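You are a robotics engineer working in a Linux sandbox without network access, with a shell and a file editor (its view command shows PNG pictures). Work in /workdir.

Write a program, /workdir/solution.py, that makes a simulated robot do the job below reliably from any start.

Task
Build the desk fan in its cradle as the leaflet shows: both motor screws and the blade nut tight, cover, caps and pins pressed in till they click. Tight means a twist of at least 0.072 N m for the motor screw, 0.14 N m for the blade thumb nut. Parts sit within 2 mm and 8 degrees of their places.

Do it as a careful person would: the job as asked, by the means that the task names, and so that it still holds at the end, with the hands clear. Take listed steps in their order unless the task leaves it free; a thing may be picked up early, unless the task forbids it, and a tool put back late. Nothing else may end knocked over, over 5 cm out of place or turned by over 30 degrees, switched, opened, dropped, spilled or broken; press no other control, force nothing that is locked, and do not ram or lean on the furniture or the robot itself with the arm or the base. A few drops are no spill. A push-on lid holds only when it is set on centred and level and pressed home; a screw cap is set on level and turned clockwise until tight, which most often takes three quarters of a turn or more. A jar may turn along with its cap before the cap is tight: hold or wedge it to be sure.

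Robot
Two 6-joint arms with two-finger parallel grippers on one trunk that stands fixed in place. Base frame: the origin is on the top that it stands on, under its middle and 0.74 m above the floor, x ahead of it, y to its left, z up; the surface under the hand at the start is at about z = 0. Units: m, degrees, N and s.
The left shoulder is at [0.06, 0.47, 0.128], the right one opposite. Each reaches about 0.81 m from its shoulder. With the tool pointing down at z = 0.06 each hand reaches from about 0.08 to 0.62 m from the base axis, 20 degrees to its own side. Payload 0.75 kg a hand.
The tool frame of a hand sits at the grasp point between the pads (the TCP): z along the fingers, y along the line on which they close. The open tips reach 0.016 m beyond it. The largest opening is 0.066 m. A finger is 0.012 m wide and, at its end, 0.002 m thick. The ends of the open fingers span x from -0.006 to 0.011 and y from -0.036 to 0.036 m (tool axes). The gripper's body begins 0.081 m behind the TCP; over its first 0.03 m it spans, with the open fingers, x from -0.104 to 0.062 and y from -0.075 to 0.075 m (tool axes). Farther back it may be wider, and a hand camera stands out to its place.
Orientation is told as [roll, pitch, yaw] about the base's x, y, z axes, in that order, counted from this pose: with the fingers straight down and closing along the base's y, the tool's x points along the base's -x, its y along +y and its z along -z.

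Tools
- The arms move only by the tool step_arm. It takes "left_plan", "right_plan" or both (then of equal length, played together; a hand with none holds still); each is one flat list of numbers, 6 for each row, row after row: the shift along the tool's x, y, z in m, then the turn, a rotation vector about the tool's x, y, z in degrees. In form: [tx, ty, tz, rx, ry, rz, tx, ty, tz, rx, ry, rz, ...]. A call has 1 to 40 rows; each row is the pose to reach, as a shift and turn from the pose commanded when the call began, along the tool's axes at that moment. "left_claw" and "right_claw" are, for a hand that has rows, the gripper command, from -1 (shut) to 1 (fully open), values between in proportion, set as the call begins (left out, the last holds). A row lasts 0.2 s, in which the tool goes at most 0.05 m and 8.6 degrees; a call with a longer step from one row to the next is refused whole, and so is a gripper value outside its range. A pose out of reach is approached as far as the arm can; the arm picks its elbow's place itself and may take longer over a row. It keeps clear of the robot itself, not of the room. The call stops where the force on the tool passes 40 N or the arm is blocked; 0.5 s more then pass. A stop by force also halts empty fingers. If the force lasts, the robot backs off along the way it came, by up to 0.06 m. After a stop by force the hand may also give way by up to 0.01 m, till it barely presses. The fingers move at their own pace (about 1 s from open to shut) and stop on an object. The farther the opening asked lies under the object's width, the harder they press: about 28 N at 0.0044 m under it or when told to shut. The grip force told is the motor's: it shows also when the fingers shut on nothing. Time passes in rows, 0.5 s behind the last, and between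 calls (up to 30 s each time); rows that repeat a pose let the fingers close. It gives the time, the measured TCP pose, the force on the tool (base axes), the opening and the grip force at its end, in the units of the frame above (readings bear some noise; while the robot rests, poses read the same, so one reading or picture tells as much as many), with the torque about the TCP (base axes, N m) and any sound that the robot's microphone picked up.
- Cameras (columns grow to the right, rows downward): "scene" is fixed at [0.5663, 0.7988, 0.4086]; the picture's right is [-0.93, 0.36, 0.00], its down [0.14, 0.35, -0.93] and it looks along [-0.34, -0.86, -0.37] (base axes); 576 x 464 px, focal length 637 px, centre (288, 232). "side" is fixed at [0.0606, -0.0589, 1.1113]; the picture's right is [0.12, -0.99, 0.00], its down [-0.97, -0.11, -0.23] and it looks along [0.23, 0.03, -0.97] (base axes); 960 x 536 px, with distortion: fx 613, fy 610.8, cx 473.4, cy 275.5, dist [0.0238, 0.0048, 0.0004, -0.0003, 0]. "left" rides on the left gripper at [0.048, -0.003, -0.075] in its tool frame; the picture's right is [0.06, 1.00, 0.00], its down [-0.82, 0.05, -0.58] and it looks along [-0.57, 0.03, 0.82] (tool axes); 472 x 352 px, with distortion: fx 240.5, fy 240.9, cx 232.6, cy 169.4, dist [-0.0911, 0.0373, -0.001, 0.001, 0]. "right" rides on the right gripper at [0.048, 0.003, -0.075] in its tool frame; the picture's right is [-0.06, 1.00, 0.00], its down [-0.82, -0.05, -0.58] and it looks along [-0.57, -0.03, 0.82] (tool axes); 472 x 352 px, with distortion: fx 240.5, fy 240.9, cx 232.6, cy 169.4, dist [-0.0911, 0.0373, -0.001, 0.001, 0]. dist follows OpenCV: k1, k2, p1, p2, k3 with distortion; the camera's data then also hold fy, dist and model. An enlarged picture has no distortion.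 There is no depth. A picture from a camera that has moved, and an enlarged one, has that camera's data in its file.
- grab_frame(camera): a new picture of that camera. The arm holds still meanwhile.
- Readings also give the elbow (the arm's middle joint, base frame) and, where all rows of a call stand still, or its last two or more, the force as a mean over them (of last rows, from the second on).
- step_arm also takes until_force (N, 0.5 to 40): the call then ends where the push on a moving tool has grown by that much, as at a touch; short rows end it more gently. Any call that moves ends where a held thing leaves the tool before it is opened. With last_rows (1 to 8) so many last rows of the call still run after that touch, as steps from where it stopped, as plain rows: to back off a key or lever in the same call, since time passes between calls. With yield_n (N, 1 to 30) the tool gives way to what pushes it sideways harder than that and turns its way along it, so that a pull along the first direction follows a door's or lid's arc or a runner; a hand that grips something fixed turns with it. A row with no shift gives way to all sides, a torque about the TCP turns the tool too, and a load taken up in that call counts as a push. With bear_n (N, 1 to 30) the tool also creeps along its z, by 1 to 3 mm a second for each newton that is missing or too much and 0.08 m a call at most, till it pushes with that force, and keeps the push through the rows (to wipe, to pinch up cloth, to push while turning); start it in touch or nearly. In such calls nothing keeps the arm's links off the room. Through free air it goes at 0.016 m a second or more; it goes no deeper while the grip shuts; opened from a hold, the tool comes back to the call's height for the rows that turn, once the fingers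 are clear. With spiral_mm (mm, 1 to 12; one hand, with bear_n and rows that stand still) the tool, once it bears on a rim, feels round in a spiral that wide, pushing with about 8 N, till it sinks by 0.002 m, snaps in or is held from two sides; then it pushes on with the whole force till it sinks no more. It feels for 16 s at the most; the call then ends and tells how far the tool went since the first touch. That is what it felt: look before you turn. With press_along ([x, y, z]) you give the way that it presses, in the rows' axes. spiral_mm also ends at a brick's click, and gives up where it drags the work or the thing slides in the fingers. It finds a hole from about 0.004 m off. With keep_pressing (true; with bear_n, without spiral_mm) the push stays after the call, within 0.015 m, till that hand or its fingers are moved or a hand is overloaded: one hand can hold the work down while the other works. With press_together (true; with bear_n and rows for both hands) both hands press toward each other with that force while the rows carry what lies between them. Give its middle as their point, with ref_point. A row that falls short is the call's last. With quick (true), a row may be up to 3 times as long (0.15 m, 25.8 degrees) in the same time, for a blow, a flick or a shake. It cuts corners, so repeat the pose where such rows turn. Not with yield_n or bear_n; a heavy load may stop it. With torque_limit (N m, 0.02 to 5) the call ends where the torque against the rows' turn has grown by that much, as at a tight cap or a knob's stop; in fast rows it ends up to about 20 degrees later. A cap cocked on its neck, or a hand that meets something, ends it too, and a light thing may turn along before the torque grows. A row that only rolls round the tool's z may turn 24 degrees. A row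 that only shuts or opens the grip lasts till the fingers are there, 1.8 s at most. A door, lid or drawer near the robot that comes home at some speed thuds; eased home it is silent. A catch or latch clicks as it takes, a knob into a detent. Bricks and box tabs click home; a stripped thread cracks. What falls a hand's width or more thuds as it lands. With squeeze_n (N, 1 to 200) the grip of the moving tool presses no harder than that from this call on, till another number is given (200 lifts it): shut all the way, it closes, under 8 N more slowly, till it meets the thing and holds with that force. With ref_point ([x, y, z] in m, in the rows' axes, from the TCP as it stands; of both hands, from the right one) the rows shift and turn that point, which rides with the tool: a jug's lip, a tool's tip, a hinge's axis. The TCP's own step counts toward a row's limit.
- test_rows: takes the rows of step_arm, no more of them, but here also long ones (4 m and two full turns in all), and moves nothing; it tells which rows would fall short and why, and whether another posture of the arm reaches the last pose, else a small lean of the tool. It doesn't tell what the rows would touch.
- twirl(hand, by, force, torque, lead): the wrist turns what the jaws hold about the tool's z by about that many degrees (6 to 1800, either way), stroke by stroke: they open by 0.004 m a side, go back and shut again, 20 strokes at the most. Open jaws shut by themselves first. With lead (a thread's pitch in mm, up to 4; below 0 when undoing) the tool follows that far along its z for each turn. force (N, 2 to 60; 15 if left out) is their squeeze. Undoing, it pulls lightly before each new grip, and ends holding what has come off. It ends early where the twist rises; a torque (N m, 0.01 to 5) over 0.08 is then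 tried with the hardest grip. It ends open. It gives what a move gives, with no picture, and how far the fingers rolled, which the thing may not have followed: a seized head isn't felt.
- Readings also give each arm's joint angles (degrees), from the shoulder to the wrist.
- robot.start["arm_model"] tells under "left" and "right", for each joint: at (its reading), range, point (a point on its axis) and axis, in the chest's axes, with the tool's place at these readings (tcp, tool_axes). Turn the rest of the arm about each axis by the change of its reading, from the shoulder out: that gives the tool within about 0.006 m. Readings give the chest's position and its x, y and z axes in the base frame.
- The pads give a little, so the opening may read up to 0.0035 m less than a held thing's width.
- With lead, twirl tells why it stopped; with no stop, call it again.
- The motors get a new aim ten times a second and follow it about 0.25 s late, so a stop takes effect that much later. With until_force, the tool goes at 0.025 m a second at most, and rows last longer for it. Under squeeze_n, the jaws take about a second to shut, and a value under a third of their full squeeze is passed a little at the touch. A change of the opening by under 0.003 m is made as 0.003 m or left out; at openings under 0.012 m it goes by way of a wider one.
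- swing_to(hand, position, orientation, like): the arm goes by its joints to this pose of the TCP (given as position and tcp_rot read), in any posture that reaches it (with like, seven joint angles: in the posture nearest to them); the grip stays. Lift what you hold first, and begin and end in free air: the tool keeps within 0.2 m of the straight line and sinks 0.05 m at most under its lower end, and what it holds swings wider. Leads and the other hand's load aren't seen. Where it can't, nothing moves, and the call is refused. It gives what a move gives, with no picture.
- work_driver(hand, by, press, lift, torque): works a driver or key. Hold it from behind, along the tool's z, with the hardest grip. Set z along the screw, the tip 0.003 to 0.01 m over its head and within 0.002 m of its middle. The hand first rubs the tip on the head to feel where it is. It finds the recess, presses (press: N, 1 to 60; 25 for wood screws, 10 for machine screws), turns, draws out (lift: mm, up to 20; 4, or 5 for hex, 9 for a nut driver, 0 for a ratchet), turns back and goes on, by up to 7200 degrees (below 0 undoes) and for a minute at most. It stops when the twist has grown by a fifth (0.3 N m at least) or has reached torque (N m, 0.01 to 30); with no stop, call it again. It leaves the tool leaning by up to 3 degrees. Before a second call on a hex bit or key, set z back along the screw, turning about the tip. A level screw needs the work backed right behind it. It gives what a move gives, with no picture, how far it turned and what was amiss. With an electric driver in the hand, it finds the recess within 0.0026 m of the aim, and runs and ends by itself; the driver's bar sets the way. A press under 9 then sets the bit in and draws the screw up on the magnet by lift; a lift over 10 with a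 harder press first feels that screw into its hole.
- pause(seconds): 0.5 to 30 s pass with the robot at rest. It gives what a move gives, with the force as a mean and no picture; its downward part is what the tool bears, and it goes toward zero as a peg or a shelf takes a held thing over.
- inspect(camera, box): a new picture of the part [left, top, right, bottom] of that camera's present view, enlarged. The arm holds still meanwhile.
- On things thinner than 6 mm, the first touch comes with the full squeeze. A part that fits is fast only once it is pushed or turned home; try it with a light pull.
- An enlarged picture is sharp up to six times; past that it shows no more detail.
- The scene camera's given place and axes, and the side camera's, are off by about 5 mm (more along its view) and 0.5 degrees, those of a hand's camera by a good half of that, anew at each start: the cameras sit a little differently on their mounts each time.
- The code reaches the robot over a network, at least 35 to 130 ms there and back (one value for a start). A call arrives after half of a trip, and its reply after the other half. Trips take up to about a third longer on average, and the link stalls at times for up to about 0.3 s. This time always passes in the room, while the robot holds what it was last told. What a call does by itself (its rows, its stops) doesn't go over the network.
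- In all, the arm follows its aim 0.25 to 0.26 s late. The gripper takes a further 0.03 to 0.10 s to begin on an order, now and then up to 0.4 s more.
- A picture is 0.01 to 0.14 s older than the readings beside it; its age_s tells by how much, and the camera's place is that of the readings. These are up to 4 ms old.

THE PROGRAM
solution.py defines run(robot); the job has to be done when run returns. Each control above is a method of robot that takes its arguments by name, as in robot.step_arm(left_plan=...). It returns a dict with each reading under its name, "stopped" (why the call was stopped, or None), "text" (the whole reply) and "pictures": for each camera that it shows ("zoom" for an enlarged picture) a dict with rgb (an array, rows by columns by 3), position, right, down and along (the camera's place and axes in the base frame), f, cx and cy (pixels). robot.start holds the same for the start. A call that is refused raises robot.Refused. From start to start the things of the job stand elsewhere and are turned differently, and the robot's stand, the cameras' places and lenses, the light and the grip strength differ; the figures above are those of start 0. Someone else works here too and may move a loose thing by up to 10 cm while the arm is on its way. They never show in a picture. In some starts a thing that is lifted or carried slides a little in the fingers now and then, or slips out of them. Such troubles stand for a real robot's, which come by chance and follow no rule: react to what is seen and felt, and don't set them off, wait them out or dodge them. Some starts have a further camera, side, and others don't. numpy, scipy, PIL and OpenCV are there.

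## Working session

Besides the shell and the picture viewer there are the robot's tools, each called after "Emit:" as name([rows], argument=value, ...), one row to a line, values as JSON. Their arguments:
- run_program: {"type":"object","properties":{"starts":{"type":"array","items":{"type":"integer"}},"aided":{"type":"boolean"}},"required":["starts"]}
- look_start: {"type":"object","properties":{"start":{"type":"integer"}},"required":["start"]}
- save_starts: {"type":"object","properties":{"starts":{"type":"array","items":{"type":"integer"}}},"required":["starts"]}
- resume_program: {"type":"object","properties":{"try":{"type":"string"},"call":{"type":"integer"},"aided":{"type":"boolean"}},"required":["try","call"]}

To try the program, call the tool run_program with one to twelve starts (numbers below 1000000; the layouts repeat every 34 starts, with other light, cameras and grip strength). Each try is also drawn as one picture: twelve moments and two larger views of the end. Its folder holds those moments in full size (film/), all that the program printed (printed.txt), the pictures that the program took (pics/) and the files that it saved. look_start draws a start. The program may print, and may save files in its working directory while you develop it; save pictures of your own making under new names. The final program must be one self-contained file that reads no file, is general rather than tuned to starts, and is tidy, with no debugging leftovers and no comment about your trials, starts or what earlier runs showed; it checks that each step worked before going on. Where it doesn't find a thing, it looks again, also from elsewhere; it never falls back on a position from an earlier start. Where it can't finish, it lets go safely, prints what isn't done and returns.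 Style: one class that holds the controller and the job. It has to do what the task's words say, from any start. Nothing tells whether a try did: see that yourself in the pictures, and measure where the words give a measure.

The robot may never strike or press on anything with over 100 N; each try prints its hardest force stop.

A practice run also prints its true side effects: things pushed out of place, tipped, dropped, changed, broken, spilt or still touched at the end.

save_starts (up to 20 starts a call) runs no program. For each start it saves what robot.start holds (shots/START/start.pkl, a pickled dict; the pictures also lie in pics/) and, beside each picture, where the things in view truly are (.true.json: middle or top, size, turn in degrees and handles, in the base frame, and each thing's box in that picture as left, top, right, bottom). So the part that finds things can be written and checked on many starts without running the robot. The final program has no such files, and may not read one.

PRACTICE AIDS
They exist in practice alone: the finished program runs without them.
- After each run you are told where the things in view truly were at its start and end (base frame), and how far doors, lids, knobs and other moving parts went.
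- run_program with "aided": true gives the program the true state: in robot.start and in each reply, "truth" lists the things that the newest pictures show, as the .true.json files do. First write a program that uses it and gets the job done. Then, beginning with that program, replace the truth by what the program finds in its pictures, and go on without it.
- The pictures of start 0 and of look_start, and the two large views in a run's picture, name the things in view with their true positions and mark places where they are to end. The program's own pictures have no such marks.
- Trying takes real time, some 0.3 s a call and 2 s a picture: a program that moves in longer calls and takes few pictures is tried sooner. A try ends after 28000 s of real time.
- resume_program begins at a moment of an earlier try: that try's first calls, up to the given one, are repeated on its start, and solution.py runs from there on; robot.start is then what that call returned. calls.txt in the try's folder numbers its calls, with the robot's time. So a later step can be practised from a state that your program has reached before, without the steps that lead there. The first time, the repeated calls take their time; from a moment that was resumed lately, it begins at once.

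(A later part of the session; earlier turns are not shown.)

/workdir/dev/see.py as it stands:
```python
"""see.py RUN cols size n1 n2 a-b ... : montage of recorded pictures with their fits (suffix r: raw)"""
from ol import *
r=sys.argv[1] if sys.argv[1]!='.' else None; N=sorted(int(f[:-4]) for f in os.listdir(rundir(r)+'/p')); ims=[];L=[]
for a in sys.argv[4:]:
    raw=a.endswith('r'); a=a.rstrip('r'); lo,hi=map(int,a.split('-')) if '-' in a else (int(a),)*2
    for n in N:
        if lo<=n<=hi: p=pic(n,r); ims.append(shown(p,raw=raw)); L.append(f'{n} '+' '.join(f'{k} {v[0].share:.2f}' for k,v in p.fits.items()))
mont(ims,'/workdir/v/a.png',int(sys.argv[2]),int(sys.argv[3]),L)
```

```bash
cd /workdir; cat src/30_vision.py src/40_look.py; cat dev/run.py
```

```text
    # ---------------------------------------------------------- edge fitting

    @staticmethod
    def project(picture, points):
        """Pixels and depths of points."""
        seen = apply(picture.view, points)
        depth = np.maximum(seen[..., 2], 1e-3)
        return seen[..., :2] / depth[..., None] * picture.f + picture.centre, depth

    @staticmethod
    def hides(model, points, eye):
        """Whether the model stands between the eye and each point (all in its frame)."""
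        way = unit(eye - points)
        if not model.top:
            probes = points[:, None] + way[:, None] * np.arange(0.8, 34, 1.2)[:, None] * MM
            hidden = np.zeros(len(points), bool)
            for a, b, ra, rb, _ in model.tubes:
                share = (probes - a) @ (b - a) / norm(b - a) ** 2
                off = norm(probes - a - share[..., None] * (b - a))
                hidden |= ((share > 0) & (share < 1) & (off < ra + (rb - ra) * share - 0.35 * MM)).any(1)
            return hidden
        rise = np.maximum(way[:, 2], 0.05)
        near = np.maximum((model.floor - points[:, 2]) / rise, 1.2 * MM)
        far = np.minimum((model.top - points[:, 2]) / rise, norm(eye - points))
        run = near[:, None] + np.maximum(far - near, 0)[:, None] * np.linspace(0, 1, 48) ** 1.5
        probes = points[:, None] + way[:, None] * run[..., None]
        cells = np.clip(np.round(probes[..., :2] / MM * 2 + 400).astype(int), 0, 799)
        return (model.relief[cells[..., 1], cells[..., 0]] > probes[..., 2] + 0.3 * MM).any(1)

    @staticmethod
    def behind_fingers(picture, points):
        """Whether a finger stands between the camera and each point."""
        both = np.vstack([inverse(picture.view)[:3, 3], points])
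        hidden = np.zeros(len(points), bool)
        for (tool, width), side in itertools.product(picture.hands, (1, -1)):
            local = apply(inverse(tool), both) * (1, side, 1) - (0, width / 2, 0)
            outside = local @ FINGER_WEDGE[:, :3].T - FINGER_WEDGE[:, 3]
            at_eye, at_point = outside[0], outside[1:]
            slope = at_point - at_eye
            cut = -at_eye / np.where(np.abs(slope) < 1e-12, 1e-12, slope)
            enter = np.where(slope < 0, cut, 0).max(1)
            leave = np.where(slope >= 0, cut, 1).min(1)
            hidden |= np.maximum(enter, 0) < np.minimum(leave, 1)
        return hidden

    def edges(self, model, pose, picture, screens=()):
        """The model's edge points that the picture can show, with tangents and tints."""
        eye = inverse(picture.view @ pose)[:3, 3]
        points, tangents, tints = [model.points], [model.tangents], [model.tints]
        for a, b, ra, rb, tint in model.tubes:
            axis = unit(b - a)
            across = eye - a - axis * ((eye - a) @ axis)
            lean = (ra + (rb - ra) * ((eye - a) @ axis) / norm(b - a)) / max(norm(across), 1e-6)
            if abs(lean) < 0.9:
                count = max(int(norm(b - a) / model.step), 2)
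                share = ((np.arange(count) + 0.5) / count)[:, None]
                for side in (1, -1):
                    out = unit(across) * lean + side * np.cross(axis, unit(across)) * np.sqrt(1 - lean ** 2)
                    start, end = a + out * ra, b + out * rb
                    points.append(start + (end - start) * share)
                    tangents.append(np.tile(side * unit(end - start), (count, 1)))
                    tints.append(np.tile(tint, (count, 1)))
        points, tangents, tints = np.vstack(points), np.vstack(tangents), np.vstack(tints)
        pixels, depth = self.project(picture, apply(pose, points))
        shown = (pixels > 4).all(1) & (pixels < np.array(picture.image.shape[1::-1]) - 5).all(1) & (depth > 0.02)
        points, tangents, tints = points[shown], tangents[shown], tints[shown]
        shown = ~self.hides(model, points, eye) & ~self.behind_fingers(picture, apply(pose, points))
        for other, place in screens:
            into = inverse(place) @ pose
            shown &= ~self.hides(other, apply(into, points), apply(into, eye))
        return points[shown], tangents[shown], tints[shown]

    def outline(self, picture, pose, points, tangents):
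        """Pixels, outward normals and pixels per metre of edge points."""
        pixels, depth = self.project(picture, apply(pose, points))
        along = unit(self.project(picture, apply(pose, points + tangents * 1e-4))[0] - pixels)
        return pixels, np.c_[-along[:, 1], along[:, 0]], picture.f / depth

    @staticmethod
    def slopes(picture, pixels, normals, span):
        """How the colour falls across each edge point, up to a span (px) either way, and the sharp part of that."""
        along = np.c_[normals[:, 1], -normals[:, 0]]
        line = pixels[:, None] + normals[:, None] * np.arange(-span - 1, span + 2)[:, None]
        profile = 0
        for aside in (-1.5, 0, 1.5):
            at = (line + aside * along[:, None]).astype(np.float32)
            strip = cv2.remap(picture.image, at, None, cv2.INTER_LINEAR, borderMode=cv2.BORDER_REPLICATE)
            profile = profile + strip / np.float32(3)
        fall = profile[:, :-2] - profile[:, 2:]
        return fall, fall - cv2.blur(fall, (7, 1), borderType=cv2.BORDER_REPLICATE)

    def proof(self, model, pose, picture, screens):
        """The number of the model's edge points at which an edge stands out from the picture's grain."""
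        points, tangents, _ = self.edges(model, pose, picture, screens)
        if len(points) < 6:
            return 0.0
        sharp = norm(cv2.blur(self.slopes(picture, *self.outline(picture, pose, points, tangents)[:2], 13)[1], (1, 5)))
        return np.clip((sharp[:, 12:15].max(1) / (np.median(sharp) + 0.01) - 2.5) / 1.5, 0, 1).sum()

    def match(self, picture, pixels, normals, tints, reach):
        """For each edge point the offset (px) and contrast of the best edge within its reach (px)."""
        span = int(np.clip(np.ceil(reach.max()), 2, 40)) + 2
        fall, sharp = self.slopes(picture, pixels, normals, span + 1)
        fall = np.where(tints.any(1)[:, None], np.einsum("nkc,nc->nk", fall, tints), norm(sharp) * 1.5)
        before, here, after = fall[:, :-2], fall[:, 1:-1], fall[:, 2:]
        offsets = np.arange(-span, span + 1)
        peak = (here > before) & (here >= after) & (np.abs(offsets) <= reach[:, None] + 1)
        strong = np.maximum(np.where(peak, here, 0).max(1, keepdims=True), 1e-6)
        merit = np.where(peak, np.minimum(here / strong, 0.6), 0) * np.exp(-(offsets / reach[:, None]) ** 2)
        rows, best = np.arange(len(pixels)), merit.argmax(1)
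        a, b, c = before[rows, best], here[rows, best], after[rows, best]
        fine = np.clip((a - c) / np.minimum(2 * (a - 2 * b + c), -1e-6), -0.5, 0.5)
        return offsets[best] + fine, np.where(merit[rows, best] > 0, b, 0)

    def fit(self, model, pictures, guess, slack, reach, screens=(), prior=None):
        """Fits the model's pose to the pictures.

        slack: how far (mm, degrees; the model's axes) it may lie from the prior pose.
        reach: how far (mm) from the guess its edges are sought at first.
        The result tells the share of the edges that were found, the share found exactly, a merit
        to choose among fits by, and how sure the pose is.
        """
        pose, prior = guess, guess if prior is None else prior
        stiffness = 1 / np.r_[np.array(slack, float) * UNITS, model.doubt] ** 2
        result = SimpleNamespace(pose=guess, share=0.0, count=0, shown=0, exact=0.0, merit=0.0, grip=np.zeros((6, 6)))
        reaches = [reach] + [r for r in (4.0, 2.5, 1.5, 1.0) if r < reach] + [0.7, 0.6]
        for number, reach in enumerate(reaches):
            if number in (0, 2):
                sets = [(p, *self.edges(model, pose, p, screens)) for p in pictures]
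                sets = [s for s in sets if len(s[1])]
            if not sets:
                return result
            rows, misses, contrasts, noises = [], [], [], []
            for picture, points, tangents, tints in sets:
                pixels, normals, scale = self.outline(picture, pose, points, tangents)
                offset, contrast = self.match(picture, pixels, normals, tints, np.maximum(reach * MM * scale, 1.5))
                to_camera = picture.view @ pose
                seen = apply(to_camera, points)
                pull = np.c_[normals, -(normals * seen[:, :2]).sum(1) / seen[:, 2]] @ to_camera[:3, :3]
                rows.append(np.c_[pull, np.cross(points, pull), (pull * (points - model.middle)).sum(1)])
                misses.append(offset / scale)
                contrasts.append(contrast)
                noises.append(np.hypot(0.25 / scale, 0.08 * MM))
            rows, misses, contrasts, noises = (np.concatenate(x) for x in (rows, misses, contrasts, noises))
            trust = np.clip((contrasts - 1.0) / 4.0, 0, 1)
            away, change = np.r_[step_of(inverse(prior) @ pose), 0], np.zeros(7)
            for limit in (1.2, 0.8, 0.6, 0.45):
                limit = np.maximum(limit * reach * MM, 4 * noises)
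                weight = trust * np.clip(1 - ((misses - rows @ change) / limit) ** 2, 0, 1) ** 2 / (3 * noises) ** 2
                grip = rows.T @ (rows * weight[:, None])
                change = np.linalg.solve(grip + np.diag(stiffness), rows.T @ (weight * misses) - stiffness * away)
            pose = pose @ motion(change[:6])
        off = np.abs(misses - rows @ change) / noises
        found, exact = trust * (off < 3), trust * np.exp(-off ** 2 / 2)
        return SimpleNamespace(pose=pose, share=found.mean(), count=found.sum(), shown=len(found), exact=exact.mean(),
                               merit=exact.sum() * exact.mean(), grip=grip[:6, :6])

    def search(self, model, picture, guess, radius, yaws, grain, keep=3, screens=()):
        """The best few poses among the guess shifted (mm) and turned on the level."""
        pivot = shift(*apply(guess, model.middle))
        blur = max(0.55 * grain * MM * picture.f / self.project(picture, pivot[:3, 3])[1], 0.6)
        shrink = min(1.0, 1.2 / blur)
        image = cv2.resize(picture.image, None, fx=shrink, fy=shrink, interpolation=cv2.INTER_AREA)
        image = cv2.GaussianBlur(image, (0, 0), blur * shrink)
        fine = min(1.0, 2.2 * shrink)
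        edges = self.grain_of(cv2.resize(picture.image, None, fx=fine, fy=fine, interpolation=cv2.INTER_AREA))
        edges = cv2.resize(cv2.GaussianBlur(edges, (0, 0), blur * fine), image.shape[1::-1]) * max(blur * fine, 1) * 1.5
        slopes = np.dstack([cv2.Sobel(image, cv2.CV_32F, 1, 0) / 4, cv2.Sobel(image, cv2.CV_32F, 0, 1) / 4, edges])
        slopes[[0, -1]] = slopes[:, [0, -1]] = 0
        side = np.arange(-int(radius / grain), int(radius / grain) + 1) * grain * MM
        grid = np.array([(x, y, 0) for x in side for y in side if np.hypot(x, y) <= radius * MM + 1e-9])
        found, listed = [], np.inf
        for yaw in yaws:
            pose = pivot @ turn(z=yaw) @ inverse(pivot) @ guess
            if abs(yaw - listed) > 20:
                listed, shown = yaw, self.edges(model, pose, picture, screens)
                points, tangents, tints = (x[::max(len(shown[0]) // 90, 1)] for x in shown)
            if len(points) < 8:
                continue
            x, y = self.outline(picture, pose, points, tangents)[1].T
            pixels = self.project(picture, apply(pose, points) + grid[:, None])[0]
            at = np.round((pixels + 0.5) * shrink - 0.5).astype(int)
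            slope = slopes[np.clip(at[..., 1], 0, len(image) - 1), np.clip(at[..., 0], 0, image.shape[1] - 1)]
            fall = -((slope[..., :3] * x[:, None] + slope[..., 3:6] * y[:, None]) * tints).sum(2)
            sharp = slope[..., 6] * (x * x - y * y) + slope[..., 7] * 2 * x * y
            score = np.where(tints.any(1), fall / (np.abs(fall) + 4), sharp).mean(1)
            found.append((score.max(), shift(*grid[score.argmax()]) @ pose, points))
        best = []
        for _, pose, points in sorted(found, key=lambda item: -item[0]):
            if all(norm(apply(pose, points) - apply(other, points)).max() > 4 * grain * MM for other in best):
                best.append(pose)
            if len(best) == keep:
                break
        return best

    # --------------------------------------------------------------- looking

    def picture(self, arm, points=None, margin=6.0, most=5.0):
        """An undistorted picture from a hand's camera, enlarged to the points with a margin (mm)."""
        size, lens = arm.size, arm.lens
        low, high = np.zeros(2), size
        if points is not None:
            seen = apply(inverse(self.tool(arm) @ arm.mount), points)
            depth = np.maximum(seen[:, 2:], 0.02)
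            rays = np.clip(np.vstack([(seen[:, :2] + way * margin * MM) / depth for way in (1, -1)]), -1.2, 1.2)
            square = (rays ** 2).sum(1, keepdims=True)
            pixels = rays * (1 + lens["dist"][0] * square + lens["dist"][1] * square ** 2) * lens["f"]
            pixels = np.clip(pixels + (lens["cx"], lens["cy"]), 0, size)
            span = size * np.clip((np.ptp(pixels, axis=0) / size).max(), 1 / most, 1)
            low = np.clip((pixels.min(0) + pixels.max(0) - span) / 2, 0, size - span)
            high = low + span
        return self.snap(arm, low, high)

    def snap(self, arm, low, high):
        shot = self.robot.inspect(camera=arm.name, box=np.r_[low, high].tolist())["pictures"]["zoom"]
        read = self.told_angles(arm, self.told_camera(shot) @ inverse(arm.told_mount))
        tool, mate = chain(arm.base, read + arm.zeros)[6], self.other(arm)
        image = shot["rgb"].astype(np.float32)
        return SimpleNamespace(image=cv2.GaussianBlur(image, (0, 0), 0.7), f=shot["f"], read=read, tool=tool,
                               centre=np.array([shot["cx"], shot["cy"]]) - 0.5, view=inverse(tool @ arm.mount),
                               hands=[(tool, arm.width), (self.tool(mate), mate.width)])

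    @staticmethod
    def eye_pose(arm, target, distance, roll=0.0, slant=(0.0, 0.0), up=0.25):
        """The tool pose from which the camera sees the target, above the fingers, from that far.

        slant: the line of sight's lean (degrees) outward from the shoulder and to the left of that.
        roll: the camera's turn about that line; at 0 the fingers are on the shoulder's side.
        """
        out = np.degrees(np.arctan2(*(np.array(target) - arm.base[:3, 3])[1::-1]))
        sight = shift(*target) @ turn(z=out) @ turn(slant[1], -slant[0]) @ turn(z=roll - 90) @ turn(x=180)
        return sight @ shift(z=-distance) @ turn(x=-np.degrees(np.arctan(up))) @ inverse(arm.mount)

    # ----------------------------------------------------------- calibration

    def match_readings(self):
        """Learns how the told places of the cameras go with the told tool poses."""
        steps = {arm.name: [] for arm in self.arms}
        for _ in range(4):
            self.note(self.robot.pause(seconds=1.5))
< truncated lines 241-272 >
...8, 9, 4))]
        for radius, grain, yaws in tries:
            fits = []
            for guess in self.search(CRADLE, picture, shift(), radius, yaws, grain):
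                for lean in [(0, 0)] + [(4, 0), (-4, 0), (0, 4), (0, -4)] * (radius > 20):
                    rough = self.fit(CRADLE, [picture], guess @ turn(*lean), (20, 20, 20, 5, 5, 5), 3 * grain)
                    fits.append(self.fit(CRADLE, [picture], rough.pose, (20, 20, 20, 5, 5, 5), 3))
            best = max(fits, key=lambda fit: fit.count, default=None)
            if best and best.share > 0.62 and best.count > 200:
                noise = 2 * np.linalg.inv(best.grip) + np.diag(np.repeat((0.25, 0.06), 3) * UNITS) ** 2
                arm.sights.append(SimpleNamespace(read=picture.read, cradle=picture.view @ best.pose,
                                                  scale=np.linalg.inv(np.linalg.cholesky(noise))))
                return self.recalibrate(arm)

    def calibrate(self, arm):
        """Looks at the cradle from many sides to learn where the arm and its camera truly are."""
        views = [(0.36, 0, (10, 0)), (0.34, 60, (15, 0)), (0.34, -60, (15, 0)), (0.3, 0, (-5, 15)), (0.3, 180, (15, 0)),
                 (0.27, 110, (30, -15)), (0.27, -110, (30, 15)), (0.3, 0, (30, -20)), (0.25, 90, (0, 10)),
                 (0.25, -90, (0, -10)), (0.24, 150, (-5, -12)), (0.24, -150, (35, 12)), (0.26, 30, (20, 25)),
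                 (0.26, -30, (-5, -22)), (0.3, 75, (35, 0)), (0.3, -75, (5, 20)), (0.33, 20, (0, 0))]
        for distance, roll, slant in views:
            for _ in range(40):
                goal = posture(arm.base, self.eye_pose(arm, (0.015, 0, 0), distance, roll, slant, 0.3))
                if goal is not None and self.room(arm, goal) > 0.03 and chain(arm.base, goal)[6, 2, 3] > 0.11:
                    self.travel(arm, goal, rest=2)
                    misses = self.sight_cradle(arm)
                    if misses is not None and (misses < 25).sum() >= 12:
                        return
                    break
                distance, roll = distance + self.random.normal(0.002, 0.01), roll + self.random.normal(0, 8)
                slant = slant + self.random.normal((1, 0), 3)
        if len(arm.sights) < 6:
            raise Trouble("the cradle wasn't found")

"""development runner: builds the program from src/, logs, checkpoints"""
import sys,os,glob,pickle,traceback,time
sys.path.insert(0,'/workdir/dev')
SRC=''.join(open(f).read() for f in sorted(glob.glob('/workdir/src/*.py')))
open('fan_built.py','w').write(SRC) if os.getcwd().startswith('/workdir/runs') else None
import linecache; linecache.cache['fan']=(len(SRC),None,SRC.splitlines(True),'fan')
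exec(compile(SRC,'fan','exec'),globals())
np.set_printoptions(precision=2,suppress=True,linewidth=160)
RUN=os.path.basename(os.getcwd()); START=int(RUN.split('start')[-1].split('_')[0]) if 'start' in RUN else None
LOG=open('log.txt','w',buffering=1) if START is not None else sys.stdout
T0=time.time()
class Spy:
    def __init__(s,robot): s.r=robot; s.n=0; s.start=robot.start; s.Refused=robot.Refused; s.clock=robot.start.get('clock',0); s.truth=robot.start.get('truth')
    def __getattr__(s,k):
        f=getattr(s.r,k)
        def g(**a):
            out=f(**a); s.n+=1; s.clock=out.get('clock',s.clock)
            if out.get('truth') is not None: s.truth=out['truth']
            if out.get('stopped'): log('STOPPED',k,out['stopped'])
            for l in out.get('text','').split('\n'):
                if 'sound' in l or 'heard' in l or 'short' in l: log('TEXT',l)
            return out
        return g
SPY=None
class Trouble(Exception):
    def __init__(s,*a): log('TROUBLE',*a); super().__init__(*a)
def log(*a): print(f'[{SPY.n if SPY else 0} {SPY.clock if SPY else 0:.0f}s {time.time()-T0:.0f}r]',*a,file=LOG)
def checkpoint(b,name):
    b.note(b.robot.pause(seconds=.5))
    d={k:v for k,v in b.__dict__.items() if k!='robot'}
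    pickle.dump((SPY.n,d),open(f'/workdir/ck/{START}_{name}.pkl','wb')); log('CHECKPOINT',name,SPY.n); print('ck',name,RUN,SPY.n)
def begin(robot,name=None):
    global SPY
    SPY=Spy(robot)
    if name is None: return FanBuilder(SPY)
    b=FanBuilder.__new__(FanBuilder); SPY.n,d=pickle.load(open(f'/workdir/ck/{START}_{name}.pkl','rb')); b.__dict__.update(d); b.robot=SPY; b.note(robot.start); return b
def guarded(fn):
    def run(robot):
        try: fn(robot)
        except Exception:
            t=traceback.format_exc(); log(t); print('\n'.join(l for l in t.split('\n') if not set(l)<=set(' ^~'))[-700:])
    return run
# ---- parts survive pickling by name; pictures and fits are recorded
PARTS={v.name:v for v in list(globals().values()) if isinstance(v,SimpleNamespace) and hasattr(v,'closings')}
MODELS={**{n:p.model for n,p in PARTS.items()},'cradle':CRADLE,'whirl':WHIRL}
class Pk(pickle.Pickler):
    def persistent_id(s,o):
        if isinstance(o,SimpleNamespace):
            if hasattr(o,'closings'): return ('p',o.name)
            if hasattr(o,'relief'): return ('m',next(n for n,m in MODELS.items() if m is o))
class Un(pickle.Unpickler):
    def persistent_load(s,k): return PARTS.get(k[1]) if k[0]=='p' else MODELS.get(k[1])
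def dump(o,f):
    with open(f,'wb') as h: Pk(h).dump(o)
def load(f): return Un(open(f,'rb')).load()
def checkpoint(b,name):
    b.note(b.robot.pause(seconds=.5))
    dump((SPY.n,{k:v for k,v in b.__dict__.items() if k!='robot'}),f'/workdir/ck/{START}_{name}.pkl'); log('CHECKPOINT',name,SPY.n); print('ck',name,RUN,SPY.n)
def begin(robot,name=None):
    global SPY
    SPY=Spy(robot); record()
    if name is None: return FanBuilder(SPY)
    b=FanBuilder.__new__(FanBuilder); SPY.n,d=load(f'/workdir/ck/{START}_{name}.pkl'); b.heard=[]; b.__dict__.update(d); b.scenes={}; [a.__dict__.setdefault('adrift',False) for a in b.arms]; [t.__dict__.update({'tried':[],'pressed':False,'since':0,'fallen':False,**t.__dict__}) for t in b.things]; b.robot=SPY; b.note(robot.start); b.note_stands(); b.blocks['spares']=np.array(BENCH['spares'],float); [b.note_thing(t,t.pose) for t in b.things[:2] if t.pose is not None]; return b
def P6(X): return step_of(X)/UNITS
def mname(m): return next((n for n,x in MODELS.items() if x is m),'?')
RECENT=[]
def flush(keep=0):
    while len(RECENT)>keep:
        p=RECENT.pop(0); q=SimpleNamespace(**p.__dict__); q.image=cv2.imencode('.jpg',np.clip(p.image+.5,0,255).astype(np.uint8),[1,97,cv2.IMWRITE_JPEG_SAMPLING_FACTOR,cv2.IMWRITE_JPEG_SAMPLING_FACTOR_444])[1]; q.slopes=None
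        dump(q,f'p/{p.n:04d}.pkl')
def record():
    os.makedirs('p',exist_ok=True); snap,fit=FanBuilder.snap,FanBuilder.fit
    def snap2(s,*a,**k):
        p=snap(s,*a,**k); p.n=SPY.n; p.fits={}; RECENT.append(p); flush(12); return p
    def fit2(s,model,pictures,guess,slack,reach,screens=(),prior=None,**k):
        r=fit(s,model,pictures,guess,slack,reach,screens,prior,**k); n=mname(model)
        for p in pictures:
            if hasattr(p,'fits') and (n not in p.fits or r.merit>p.fits[n][0].merit): p.fits[n]=(r,list(screens),guess if prior is None else prior)
        return r
    FanBuilder.snap,FanBuilder.fit=snap2,fit2
def trace(name,show):
    f=getattr(FanBuilder,name)
    def g(s,*a,**k):
        r=f(s,*a,**k); log(name,*show(s,r,*a,**k)); return r
    setattr(FanBuilder,name,g)
def lastfit(part):
    r=RECENT[-1].fits.get(part.name); return (f'share {r[0].share:.2f} ex {r[0].exact:.2f} n {r[0].count:.0f} moved',P6(inverse(r[2])@r[0].pose)) if r else ('nofit',)
def guarded(fn):
    def run(robot):
        try: fn(robot)
        except Exception:
            t=traceback.format_exc(); log(t); print('\n'.join(l for l in t.split('\n') if not set(l)<=set(' ^~'))[-700:])
        flush()
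    return run
def things_from_truth(b):
    from truths import truth
    K=dict(housing=HOUSING,eared=MOTOR,screw=SCREW,rotor=ROTOR,nut=NUT,pack=BATTERY,board=BOARD,cover=COVER,wheel=WHEEL,guard=GUARD,pin=PIN,hub=HUB); b.things=b.things[:1]
    for t in truth(START)[0]:
        P=next((p for k,p in K.items() if k in t['name'] and 'driver' not in t['name']),None)
        if P is PIN: b.add_thing(P,lying(*t['w'][:2],t['yaw'],t['w'][2])@turn(y=80)@shift(z=-.016))
        elif P: b.add_thing(P,lying(*t['w'][:2],t['yaw']+180*(P is ROTOR),.021*(P is SCREW)))
TK={'housing':('housing',23.5),'motor':('eared',23),'tipped motor':('eared',23),'motor screw':('motor screw',8.5),'rotor':('rotor',5),'blade nut':('nut',7),'battery':('pack',9),'speed board':('board',14),'battery cover':('cover',9.5),'speed wheel cap':('wheel',6.5),'front guard':('guard',14),'push pin':('pin',16),'hub cap':('hub',5.5)}
def err(part,pose):
    if not SPY.truth or part.name not in TK: return ()
    k,z=TK[part.name]; m=apply(pose,(0,0,z*MM))/MM; c=[np.array(t[1]) for t in T(k)]
    return ('ERR',np.round(m-min(c,key=lambda c:norm(c-m)),1)) if c else ()
def traces():
    trace('locate',lambda s,r,arm,t,*a,**k:(t.name,r,*lastfit(t.part),*err(t.part,t.pose)))
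    trace('check_load',lambda s,r,arm,*a,**k:(arm.load.part.name,'w',arm.width,*lastfit(arm.load.part),*err(arm.load.part,s.tool(arm)@arm.load.pose)))
    trace('settle',lambda s,r,*a,**k:(f'{r:.2f}',))
    LIKE=[]; lk=FanBuilder.likeness
    def lk2(s,*a):
        r=lk(s,*a); LIKE.append(r[0]); return r
    FanBuilder.likeness=lk2
    def like():
        m=max(LIKE,default=0); LIKE.clear(); return f'like {m:.2f}'
    trace('examine',lambda s,r,p,m,*a,**k:(np.round(np.array(m)/MM),np.round(a[0]),a[1:],like(),'->',None) if r is None else (np.round(np.array(m)/MM),np.round(a[0]),a[1:],like(),'->',r.part.name,s.middle(r)/MM,f'tilt {tilt(r.pose):.0f} yaw {heading(r.pose):.0f}',*err(r.part,r.pose)))
    trace('changes',lambda s,r,t:(t.name,np.round(np.array(r)/MM).tolist()))
    enter('shove',lambda s,t,w:(t.name,))
    trace('plan_shove',lambda s,w,t:(None,) if w is None else (round(w.cost,1),w.arm.name,w.opening,apply(w.start,FINGER_ENDS)/MM,apply(w.end,FINGER_ENDS)/MM,f'lean {180-tilt(w.start):.0f}'))
    enter('stand_up',lambda s,t:(t.name,))
    trace('lower',lambda s,r,arm,seat,*a:(f'{r:.1f}','off',P6(inverse(seat)@s.tool(arm)@arm.load.pose),'xy',((s.tool(arm)@arm.load.pose)[:2,3]-seat[:2,3])/MM))
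    J=open('joints.txt','w',buffering=1); drive=FanBuilder.drive
    def drive2(s,arm,path,push=0.0,rest=0,learn=True,**k):
        a=s.angles(arm); drive(s,arm,path,push,rest,learn,**k)
        print(SPY.n,arm.name,sys._getframe(2).f_code.co_name,len(path),int(np.any(push)),*np.round(np.degrees(np.r_[a,path[-1],s.angles(arm),s.told_angles(arm,arm.aim)+arm.zeros]),3),file=J)
    FanBuilder.drive=drive2
    trace('thumb',lambda s,r,t,*a,**k:(t.name,s.snapped(t)))
    trace('detect',lambda s,r,p,*a,**k:(p.name,None if r is None else P6(r)))
    trace('roll',lambda s,r,arm,a,*x,**k:(f'{a:.0f} trail {r:.2f} j6 {np.degrees(arm.read[5]):.1f}',s.reply[arm.name+'_wrist_torque'],arm.width))
    trace('anchor',lambda s,r,arm:(arm.name,arm.adrift,np.degrees(arm.read-s.told_angles(arm,arm.aim)),s.reply[arm.name+'_wrist_torque']))
    trace('tighten',lambda s,r,*a,**k:(r,))
    enter('pick',lambda s,arm,t,g:(t.name,arm.name,'rough' if g.rough else '',f'lean {180-tilt(t.pose@g.pose):.0f} at',P6(t.pose)[:3]))
    enter('insert',lambda s,arm,g,p,*a:(arm.load.part.name,P6(g.pose@p)))
    enter('set_aside',lambda s,t,*a,**k:(t.name,))
    enter('find',lambda s,t,*a,**k:(t.name,))
    enter('recover',lambda s:())
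    press=FanBuilder.press
    def press2(s,*a,**k):
        hs=[]
        try:
            for h in press(s,*a,**k): hs.append(round(float(h),1)); yield h
        finally: log('press',hs)
    FanBuilder.press=press2
def enter(name,show):
    f=getattr(FanBuilder,name)
    def g(s,*a,**k):
        log('>>',name,*show(s,*a,**k)); return f(s,*a,**k)
    setattr(FanBuilder,name,g)
KEYS='cal survey clear housing motor screws tight rotor nut battery board cover wheel guard pins hub'.split()
class Abort(Exception): pass
def job(robot,after=None,until='hub',limit=2,prep=None):
    b=begin(robot,after); traces(); cks=[]; count=[0]; rec=FanBuilder.recover
    def rec2(s):
        count[0]+=1
        if count[0]>limit: raise Abort()
        return rec(s)
    FanBuilder.recover=rec2
    if prep: prep(b)
    try:
        for key,(name,step) in list(zip(KEYS,b.steps().items()))[KEYS.index(after)+1 if after else 0:KEYS.index(until)+1]:
            log('=====',name); step()
            b.note(b.robot.pause(seconds=.5)); dump((SPY.n,{k:v for k,v in b.__dict__.items() if k not in('robot','scenes')}),f'/workdir/ck/{START}_{key}.pkl')
            log('CHECKPOINT',key,SPY.n); cks.append(f'{key}:{SPY.n}')
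            open('/workdir/ck/index.txt','a').write(f'{START} {key} {RUN} {SPY.n}\n')
        if until=='hub':
            for arm in b.arms: b.park(arm)
    except Abort: print('ABORT')
    finally: print(RUN,'last ck',cks[-1:] )
    return b
def tr(k): return [(t['centre'],t['yaw'],t['tilt']) for t in SPY.truth or () if k in t['name']]
def claw_trace():
    f=FanBuilder.set_claw
    def g(s,arm,width,**k):
        a=s.tool(arm); f(s,arm,width,**k); log('claw',arm.name,f'{width/MM:.1f} -> {arm.width/MM:.1f} F',s.reply[arm.name+'_finger_force'],'ends',apply(a,FINGER_ENDS)/MM,'then',P6(inverse(a)@s.tool(arm))[:3])
    FanBuilder.set_claw=g
def T(k):
    """truth in the cradle frame (mm), as last seen"""
    from truths import truth
    off=truth(START)[1]
    return [(t['name'],np.round((np.array(t['centre'])-off)/MM,1).tolist(),t['yaw'],t['tilt']) for t in SPY.truth or () if k in t['name']]
def peek(b,arm,thing,*keys):
    b.picture(arm,[thing.pose[:3,3]],45); log('PEEK',thing.name,P6(thing.pose),*[T(k) for k in keys])

def drop_test(names,spread=25,seed=0,height=(0,25),centre=None):
    """lets go of each named part once over its place, as if it had slipped"""
    rng=np.random.default_rng(seed+(START or 0)); left=list(names); ins=FanBuilder.insert
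    def ins2(s,arm,guide,place,entry,proud):
        load=arm.load
        if load.part.name in left and guide is not BENCH_TOP or load.part is HOUSING and 'housing' in left:
            left.remove(load.part.name)
            for _ in range(50):
                off=rng.normal(0,spread,2)*MM; X=shift(*off,(entry+22+rng.uniform(*height))*MM)@guide.pose@place@turn(z=rng.normal(0,15))@inverse(load.pose)
                q=posture(arm.base,X)
                if q is not None and s.room(arm,q).min()>.008: break
            s.travel(arm,X,rest=1); s.set_claw(arm,min(arm.width+.012,.066)); s.robot.pause(seconds=1.5); s.picture(arm)
            log('DROPPED',load.part.name,apply(s.tool(arm)@load.pose,load.part.model.middle)/MM,'truth',T(TK[load.part.name][0])); s.set_claw(arm,0)
            raise Trouble('test drop of '+load.part.name)
        return ins(s,arm,guide,place,entry,proud)
    FanBuilder.insert=ins2

import builtins
def print(*a,**k):
    e=sys.exc_info()[1]
    if e is not None and not isinstance(e,(Trouble,Abort)) and 'file' not in k: builtins.print(traceback.format_exc(),file=LOG)
    builtins.print(*a,**k)
```

```bash
cd /workdir; sed -n '/===== motor/,$p' runs/086_start86/log.txt | cut -c1-200 | head -150
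```

```text
[339 653s 533r] ===== motor
[339 653s 534r] >> pick motor 5 left  lean 0 at [ 90.64 220.16   0.18]
[354 674s 541r] locate motor 5 True share 0.90 ex 0.75 n 265 moved [ 0.5   0.46  0.03 -0.08 -0.1   0.  ] ERR [ 0.2 -0.4  0.2]
[356 676s 542r] locate motor 5 True share 0.89 ex 0.75 n 255 moved [ 0.03 -0.26  0.05 -0.    0.07 -0.02] ERR [ 0.5 -0.3  0.2]
[358 678s 542r] settle 0.48
[360 681s 543r] settle 0.33
[363 684s 544r] check_load motor w 0.0267 share 0.94 ex 0.76 n 265 moved [-0.21  0.51  0.32  0.19 -0.04  0.01] ERR [-0.2 -0.5  0.2]
[363 684s 544r] >> insert motor [ 0.23 28.94 11.    0.    0.   -0.15]
[365 693s 548r] check_load motor w 0.0267 share 0.87 ex 0.66 n 243 moved [-0.42  0.51  0.55  0.22  0.18  0.04] ERR [-0.5  0.2  0.8]
[366 693s 548r] locate housing 1 True share 0.87 ex 0.53 n 383 moved [ 0.15 -0.19  0.23 -0.01  0.13 -0.32] ERR [ 0.4 -0.2 -0.3]
[368 695s 549r] check_load motor w 0.0267 share 0.83 ex 0.65 n 232 moved [-0.35  0.48  0.48  0.13  0.09  0.03] ERR [ 0.3  0.2 -0. ]
[369 695s 550r] locate housing 1 True share 0.87 ex 0.52 n 350 moved [-0.21 -0.1  -0.01  0.2   0.03 -0.03] ERR [ 0.2 -0.4 -0.5]
[380 708s 554r] settle 0.79
[383 712s 555r] lower 0.2 off [-0.09  0.01  0.18 -0.04 -0.12  0.11] xy [-0.09  0.01]
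[387 716s 557r] locate motor 5 True share 0.89 ex 0.72 n 246 moved [ 0.01 -0.35 -0.43 -0.26 -0.05 -0.01] ERR [ 0.3  0.3 -0.2]
[388 716s 558r] locate housing 1 True share 0.81 ex 0.48 n 377 moved [-0.06  0.04  0.04 -0.07  0.02  0.16] ERR [ 0.1 -0.3 -0.5]
[389 718s 558r] CHECKPOINT motor 389
[389 718s 558r] ===== setting the motor screws
[389 718s 559r] >> pick motor screw 11 left  lean 10 at [133.05 100.    21.  ]
[404 740s 567r] locate motor screw 11 True share 0.84 ex 0.68 n 167 moved [ 0.11 -0.12  0.37  0.03  0.06  0.  ] ERR [ 0.2 -0.1 -0.1]
[406 741s 567r] locate motor screw 11 True share 0.93 ex 0.70 n 176 moved [-0.08 -0.22  0.46 -0.06  0.18  0.  ] ERR [ 0.1 -0.3 -0. ]
[410 745s 568r] settle 0.23
[414 750s 569r] settle 0.33
[417 753s 571r] check_load motor screw w 0.0078 share 0.86 ex 0.72 n 137 moved [-0.36 -0.83  0.43 -1.67 -0.49  0.  ] ERR [-0.6 -1.5  0.6]
[417 753s 571r] >> insert motor screw [26.27 28.07 24.1   0.    0.   -0.3 ]
[419 759s 574r] check_load motor screw w 0.0078 share 0.89 ex 0.74 n 142 moved [-0.32 -0.96  0.54 -2.11 -0.47 -0.  ] ERR [-0.2 -1.5  0. ]
[420 759s 574r] locate motor 5 True share 0.99 ex 0.78 n 157 moved [ 0.29  0.25 -0.03  0.09 -0.04 -0.01] ERR [0.6 0.4 0.1]
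[422 761s 576r] check_load motor screw w 0.0078 share 0.90 ex 0.72 n 143 moved [-0.36 -0.87  0.4  -1.83 -0.49 -0.  ] ERR [-0.7 -1.   0.1]
[423 761s 576r] locate motor 5 True share 0.99 ex 0.79 n 137 moved [ 0.04 -0.22  0.21 -0.02 -0.14 -0.05] ERR [0.5 0.2 0.3]
[434 773s 581r] settle 0.88
[435 774s 581r] lower 7.8 off [ 0.49 -0.77  7.81 -0.44 -0.06  0.18] xy [ 0.46 -0.78]
[438 777s 583r] check_load motor screw w 0.0078 share 0.88 ex 0.73 n 136 moved [-0.38 -0.81  0.43 -1.58 -0.4   0.  ] ERR [-0.4 -0.5  0.3]
[439 777s 583r] locate motor 5 True share 0.97 ex 0.79 n 131 moved [ 0.01  0.27  0.22 -0.05 -0.02  2.83] ERR [ 0.5 -0.5  0.3]
[450 790s 588r] settle 0.20
[452 793s 589r] lower 5.6 off [-0.73 -0.02  5.59 -0.93 -0.17  0.22] xy [-0.75 -0.05]
[455 795s 591r] check_load motor screw w 0.0078 share 0.92 ex 0.77 n 144 moved [-0.46 -0.14  0.6   1.06 -0.08  0.  ] ERR [-0.7 -1.3  0.7]
[456 795s 592r] locate motor 5 True share 0.53 ex 0.39 n 68 moved [-0.32  0.24  0.12 -0.09 -0.11  0.04] ERR [ 0.2 -0.2  0.2]
[467 808s 596r] settle 0.49
[468 809s 597r] lower 7.7 off [-0.34 -0.43  7.73 -0.26 -0.16  0.01] xy [-0.37 -0.44]
[471 812s 598r] check_load motor screw w 0.0078 share 0.94 ex 0.72 n 150 moved [-0.83  0.5   0.59  3.51  1.01 -0.  ] ERR [-0.4 -0.2 -0.4]
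[472 812s 599r] locate motor 5 True share 0.57 ex 0.41 n 78 moved [-0.05  0.04 -0.52 -0.02 -0.06 -0.35] ERR [ 0.1 -0.2 -0.4]
[475 816s 600r] settle 0.41
[476 817s 601r] lower 8.2 off [-0.97 -0.22  8.18 -0.32  0.25 -0.42] xy [-1.01 -0.24]
[479 820s 602r] check_load motor screw w 0.0078 share 0.92 ex 0.74 n 140 moved [-0.73  0.35  0.56  2.91  0.59 -0.  ] ERR [-0.5 -0.4  0.4]
[480 820s 603r] locate motor 5 True share 0.55 ex 0.41 n 75 moved [-0.11  0.08 -0.13 -0.04 -0.17 -2.58] ERR [-0.1 -0.1 -0. ]
[491 832s 607r] settle 1.02
[493 835s 609r] lower 5.1 off [ 4.72  0.65  5.07 -0.93 -0.54  0.42] xy [4.68 0.62]
[496 838s 612r] check_load motor screw w 0.0078 share 0.91 ex 0.71 n 139 moved [-1.28 -0.04 -0.25 -0.42  2.34 -0.02] ERR [ 0.1 -0.9  0.1]
[497 838s 613r] locate motor 5 True share 0.57 ex 0.43 n 78 moved [ 0.51 -0.17  0.09  0.09 -0.12  0.53] ERR [ 0.4 -0.3  0.2]
[501 847s 616r] settle 0.44
[502 848s 616r] lower 8.0 off [-0.15  0.03  7.99 -0.2   0.19  0.26] xy [-0.25  0.04]
[505 851s 618r] check_load motor screw w 0.0078 share 0.93 ex 0.82 n 139 moved [-0.55 -0.47  0.03 -1.41  1.97 -0.01] ERR [-0.5 -1.3  0.7]
[506 851s 619r] locate motor 5 True share 0.71 ex 0.56 n 91 moved [-0.33  0.09  0.15  0.21  0.23  0.1 ] ERR [ 0.1 -0.3  0.3]
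[510 856s 620r] settle 0.30
[511 857s 621r] lower 8.2 off [-0.25 -0.34  8.22 -0.28  0.1   0.3 ] xy [-0.31 -0.37]
[514 860s 624r] check_load motor screw w 0.0078 share 0.90 ex 0.77 n 139 moved [-0.28 -0.27  0.13 -0.75  1.02 -0.  ] ERR [-1.2 -0.7  0.9]
[515 860s 624r] locate motor 5 True share 0.70 ex 0.58 n 94 moved [-0.22 -0.2   0.15 -0.04  0.18 -0.21] ERR [-0.  -0.5  0.3]
[519 865s 626r] settle 0.08
[520 866s 626r] lower 8.3 off [ 0.44 -1.5   8.28 -0.65  0.    0.31] xy [ 0.41 -1.52]
[523 869s 628r] check_load motor screw w 0.0081 share 0.95 ex 0.84 n 156 moved [-0.77  0.09  0.16  0.7   2.86 -0.  ] ERR [-0.6 -0.7  0. ]
[524 869s 629r] locate motor 5 True share 0.70 ex 0.62 n 88 moved [ 0.26  0.12  0.13  0.    0.08 -0.24] ERR [ 0.3 -0.4  0.2]
[535 881s 633r] settle 0.78
[536 883s 634r] lower 8.3 off [ 0.03  0.08  8.28 -0.54  0.12  0.7 ] xy [0.   0.06]
[539 885s 636r] check_load motor screw w 0.0081 share 0.93 ex 0.81 n 158 moved [-0.73  0.02  0.23  0.49  2.71 -0.01] ERR [-0.3 -0.8  1. ]
[540 885s 636r] locate motor 5 True share 0.69 ex 0.57 n 98 moved [-0.12 -0.12 -0.12  0.   -0.02  0.05] ERR [ 0.1 -0.5 -0. ]
[543 889s 637r] settle 0.40
[544 891s 638r] lower 8.4 off [ 0.13  1.1   8.42 -0.06 -0.05  0.42] xy [0.11 1.08]
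[547 893s 640r] check_load motor screw w 0.0078 share 0.88 ex 0.73 n 134 moved [-0.81 -0.23  0.23 -0.43  3.09 -0.01] ERR [-0.4 -1.1  0.4]
[548 893s 640r] locate motor 5 True share 0.71 ex 0.59 n 95 moved [ 0.34 -0.11 -0.21 -0.07 -0.04 -0.2 ] ERR [ 0.5 -0.6 -0.1]
[557 904s 644r] settle 0.36
[558 905s 645r] lower 8.5 off [-0.11 -0.    8.46 -0.49  0.16  0.62] xy [-0.15 -0.01]
[561 908s 647r] check_load motor screw w 0.0078 share 0.84 ex 0.70 n 127 moved [-0.83 -0.35  0.09 -0.83  3.23 -0.  ] ERR [-0.8 -0.7  0. ]
[562 908s 648r] locate motor 5 True share 0.68 ex 0.61 n 89 moved [-0.46 -0.1  -0.26 -0.04  0.07 -0.08] ERR [ 0.  -0.7 -0.2]
[573 920s 652r] settle 0.42
[574 922s 653r] lower 8.5 off [-0.39 -0.3   8.55 -0.63  0.33  0.59] xy [-0.41 -0.3 ]
[577 924s 654r] check_load motor screw w 0.0078 share 0.89 ex 0.78 n 136 moved [-0.85 -0.08  0.16  0.09  3.25 -0.01] ERR [-0.8 -0.5  0.5]
[578 924s 655r] locate motor 5 True share 0.69 ex 0.59 n 85 moved [ 0.13  0.34 -0.22  0.03 -0.05  0.17] ERR [ 0.1 -0.3 -0.1]
[581 928s 656r] settle 0.40
[582 930s 657r] lower 8.5 off [-0.45 -0.62  8.53 -0.81  0.2   0.43] xy [-0.48 -0.63]
[584 932s 657r] TROUBLE the motor screw doesn't go in
[584 932s 657r] >> recover
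[586 935s 659r] >> insert motor screw [133.08 100.06  21.46  -0.03   0.24   0.  ]
[588 939s 661r] check_load motor screw w 0.0078 share 0.91 ex 0.81 n 138 moved [-0.78  0.06  0.28  0.5   2.97 -0.01] ERR [ 0.  -1.3  0.8]
[590 941s 662r] check_load motor screw w 0.0078 share 0.94 ex 0.84 n 148 moved [-0.69  0.31  0.28  1.41  2.65  0.01] ERR [-0.8 -0.5  0.7]
[591 943s 663r] settle 0.33
[593 946s 664r] lower 2.6 off [-2.02 -0.25  2.62 -0.41  1.04  0.47] xy [-2.01 -0.25]
[596 950s 665r] >> find motor screw 11
[599 954s 667r] locate motor screw 11 False share 0.90 ex 0.55 n 158 moved [-0.31 -1.02 -5.52 -3.66 -3.09 -0.03] ERR [ 0.1  0.1 -0. ]
[601 957s 668r] locate motor screw 11 False share 0.87 ex 0.55 n 178 moved [  4.28  -0.4   -2.95  -0.56 -11.52   0.01] ERR [ 0.1  0.1 -0. ]
[605 964s 680r] examine [133. 100.] [ 6. 38. 18. 28.] (12,) like 0.41 -> None
[611 984s 684r] settle 0.55
[625 997s 688r] settle 0.43
[629 997s 689r] changes motor screw 11 [[-25.0, 23.0, 33.0], [26.0, 26.0, 33.0], [26.0, 23.0, 15.0]]
[635 1010s 699r] examine [-25.  23.] [29.] (10, True) like 0.48 -> None
[639 1022s 707r] examine [26. 26.] [29.] (10, True) like 0.54 -> None
[643 1035s 716r] examine [26. 23.] [11.] (10, True) like 0.60 -> None
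[648 1050s 753r] examine [133. 100.] [ 0. 38. 11. 23.] (35, np.False_) like 0.46 -> None
[659 1104s 768r] examine [-2. 46.] [0] () like 0.47 -> None
[663 1111s 772r] examine [-4.  4.] [0] () like 0.53 -> None
[667 1119s 777r] examine [-18.  41.] [0] () like 0.39 -> None
[672 1134s 783r] examine [17. 45.] [0] () like 0.38 -> None
[677 1151s 789r] examine [43. 84.] [0] () like 0.31 -> None
[682 1166s 795r] examine [133.  13.] [0] () like 0.24 -> None
[686 1180s 804r] examine [10. 50.] [26.] () like 0.42 -> None
[690 1189s 808r] examine [ 8. 11.] [26.] () like 0.46 -> None
[694 1199s 815r] examine [14. 14.] [38.] () like 0.44 -> None
[698 1207s 821r] examine [ 0. 47.] [38.] () like 0.44 -> None
[703 1222s 827r] examine [133.  59.] [38.] () like 0.41 -> None
[708 1236s 834r] examine [ 8. 31.] [54.] () like 0.57 -> None
[714 1257s 841r] examine [229.  63.] [54.] () like 0.50 -> None
[739 1286s 857r] examine [15. 16.] [0] () like 0.48 -> None
[743 1298s 863r] examine [-0.  9.] [0] () like 0.40 -> None
[749 1313s 869r] examine [-0. 55.] [0] () like 0.54 -> None
[756 1333s 876r] examine [19. 47.] [0] () like 0.52 -> None
[761 1348s 883r] examine [-13.  43.] [0] () like 0.51 -> None
[766 1362s 888r] examine [55. 71.] [0] () like 0.33 -> None
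[771 1381s 896r] examine [54. 57.] [0] () like 0.51 -> None
[776 1400s 904r] examine [58. 10.] [0] () like 0.61 -> None
[781 1418s 915r] examine [-0. 10.] [11.] () like 0.47 -> None
[785 1427s 919r] examine [15. 16.] [11.] () like 0.39 -> None
[789 1437s 924r] examine [ 63. -38.] [11.] () like 0.31 -> None
[793 1448s 931r] examine [19. 46.] [26.] () like 0.52 -> None
[797 1460s 938r] examine [ 2. 10.] [26.] () like 0.51 -> None
[801 1472s 943r] examine [133. -22.] [26.] () like 0.39 -> None
[805 1486s 951r] examine [ 225. -151.] [47.] () like 0.46 -> None
[809 1496s 956r] examine [231.  14.] [47.] () like 0.42 -> None
[815 1511s 962r] examine [59. 85.] [47.] () like 0.47 -> None
[820 1526s 970r] examine [239.  19.] [68.] () like 0.52 -> None
[827 1549s 977r] examine [229.  67.] [68.] () like 0.51 -> None
[831 1558s 982r] examine [240. 169.] [68.] () like 0.48 -> None
[953 1680s 1046r] examine [17. 46.] [0] () like 0.43 -> None
[957 1689s 1051r] examine [-17.  46.] [0] () like 0.61 -> motor screw [-7.66 48.24 11.7 ] tilt 80 yaw -71 ERR [-140.8  -11.4  -18.4]
[957 1689s 1051r] >> stand_up motor screw 11
[957 1689s 1051r] >> set_aside motor screw 11
[957 1689s 1069r] plan_shove None
[957 1689s 1069r] TROUBLE the fingers can't get at the motor screw
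[957 1689s 1069r] >> recover
[957 1689s 1069r] >> find motor screw 11
[961 1715s 1084r] examine [-8. 48.] [11. 38. 23.] (12,) like 0.46 -> None
[967 1732s 1087r] settle 0.37
[977 1741s 1091r] settle 0.20
[981 1741s 1093r] changes motor screw 11 [[26.0, 35.0, 33.0], [-25.0, 29.0, 33.0], [26.0, 23.0, 18.0]]
[986 1753s 1102r] examine [26. 35.] [29.] (10, True) like 0.48 -> None
[990 1768s 1112r] examine [-25.  29.] [29.] (10, True) like 0.35 -> None
[994 1780s 1121r] examine [26. 23.] [14.] (10, True) like 0.45 -> None
[998 1793s 1151r] examine [-8. 48.] [11. 38. 23.] (35, np.False_) like 0.48 -> None
[1008 1832s 1164r] examine [-0. 55.] [11.] () like 0.48 -> None
[1013 1845s 1169r] examine [-17.  10.] [11.] () like 0.42 -> None
[1017 1854s 1174r] examine [ 71. -44.] [11.] () like 0.34 -> None
[1021 1865s 1181r] examine [-18.  12.] [24.] () like 0.43 -> None
```

```bash
cd /workdir/dev; python3 see.py 086_start86 4 350 404 406 422 439 456 599 601 603 605; grep -n "SCREW\b" ../src/12_parts.py; sed -n 1,70p ../src/10_models.py
```

```text
156:SCREW = part("motor screw", screw_drawing(), [round_block(4.5, 17)], 0, 4, (0, 0, 12.5), 9, 10,
# ------------------------------------------------------------ part drawings
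# A tint is the mix of red, green and blue in which a face stands out from
# what lies beyond its edge.

LIGHT, DARK = (0.3, 0.4, 0.3), (-0.3, -0.4, -0.3)
GREEN, ORANGE, TEAL = (-1, 1, 0), (0.7, -0.35, -0.35), (-1, 0.5, 0.5)
BRASS, ROSY, BLUE = (0.7, 0.3, -1), (1, 0, 0), (-0.7, -0.3, 1)
ANY = (0, 0, 0)


def disc(r, x=0.0, y=0.0):
    a = np.linspace(0, 2 * np.pi, 72, endpoint=False)
    return np.c_[x + r * np.cos(a), y + r * np.sin(a)]


def oblong(x0, x1, y0, y1, r=0.0):
    x0, x1, y0, y1 = min(x0, x1), max(x0, x1), min(y0, y1), max(y0, y1)
    arcs = np.split(disc(r), 4)
    corners = [(x1 - r, y1 - r), (x0 + r, y1 - r), (x0 + r, y0 + r), (x1 - r, y0 + r)]
    return np.vstack([np.vstack([arcs[i], arcs[(i + 1) % 4][:1]]) + c for i, c in enumerate(corners)])


def drawing(step, faces=(), tubes=(), lines=(), floor=0.0):
    """An edge model with a relief map that tells what the part hides.

    faces: (height, tint, outline, holes...), seen from above; no tint, no edges.
    tubes: (start, end, start radius, end radius, tint), seen by their outlines.
    lines: (tint, points...), with the face on their left.
    floor: the height under which the faces hide nothing.
    """
    lines = list(lines)
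    for z, tint, outline, *holes in faces:
        if tint is not None:
            lines += [rim(tint, z, loop) for loop in [outline] + [hole[::-1] for hole in holes]]
    points, tangents, tints = [np.zeros((0, 3))], [np.zeros((0, 3))], []
    for tint, *path in lines:
        path = np.array(path, float)
        run = np.r_[0, np.cumsum(norm(np.diff(path, axis=0)))]
        count = max(int(round(run[-1] / step)), 2)
        at = (np.arange(count) + 0.5) * run[-1] / count
        piece = np.searchsorted(run, at) - 1
        along = unit(path[piece + 1] - path[piece])
        points.append(path[piece] + along * (at - run[piece])[:, None])
        tangents.append(along)
        tints += [tint] * count
    relief = np.full((800, 800), -np.inf, np.float16)
    for z, _, *loops in sorted(faces, key=lambda face: face[0]):
        mask = np.zeros(relief.shape, np.uint8)
        cv2.fillPoly(mask, [np.round((loop * 2 + 400) * 16).astype(np.int32) for loop in loops], 1, shift=4)
        relief[cv2.erode(mask, np.ones((3, 3), np.uint8)) > 0] = z * MM
    tubes = [(np.array(a) * MM, np.array(b) * MM, ra * MM, rb * MM, tint) for a, b, ra, rb, tint in tubes]
    points = np.vstack(points) * MM
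    return SimpleNamespace(points=points, tangents=np.vstack(tangents), tints=np.array(tints, float).reshape(-1, 3),
                           tubes=tubes, relief=relief, step=step * MM, floor=floor * MM,
                           top=max(float(relief.max()), 0.0), doubt=0.3 * MM / np.ptp(points, axis=0).max(),
                           middle=np.array([0, 0, (points[:, 2].min() + points[:, 2].max()) / 2]))


def post(r, z0, z1, tint, x=0.0, y=0.0):
    return (x, y, z0), (x, y, z1), r, r, tint


def rim(tint, z, loop):
    return (tint, *np.c_[np.vstack([loop, loop[:1]]), np.full(len(loop) + 1, z)])


def round_about(points, count):
    """Copies of the points, turned evenly about z."""
    points = np.array(points, float)
    return [points @ turn(z=360 * i / count)[:points.shape[1], :points.shape[1]].T for i in range(count)]
```

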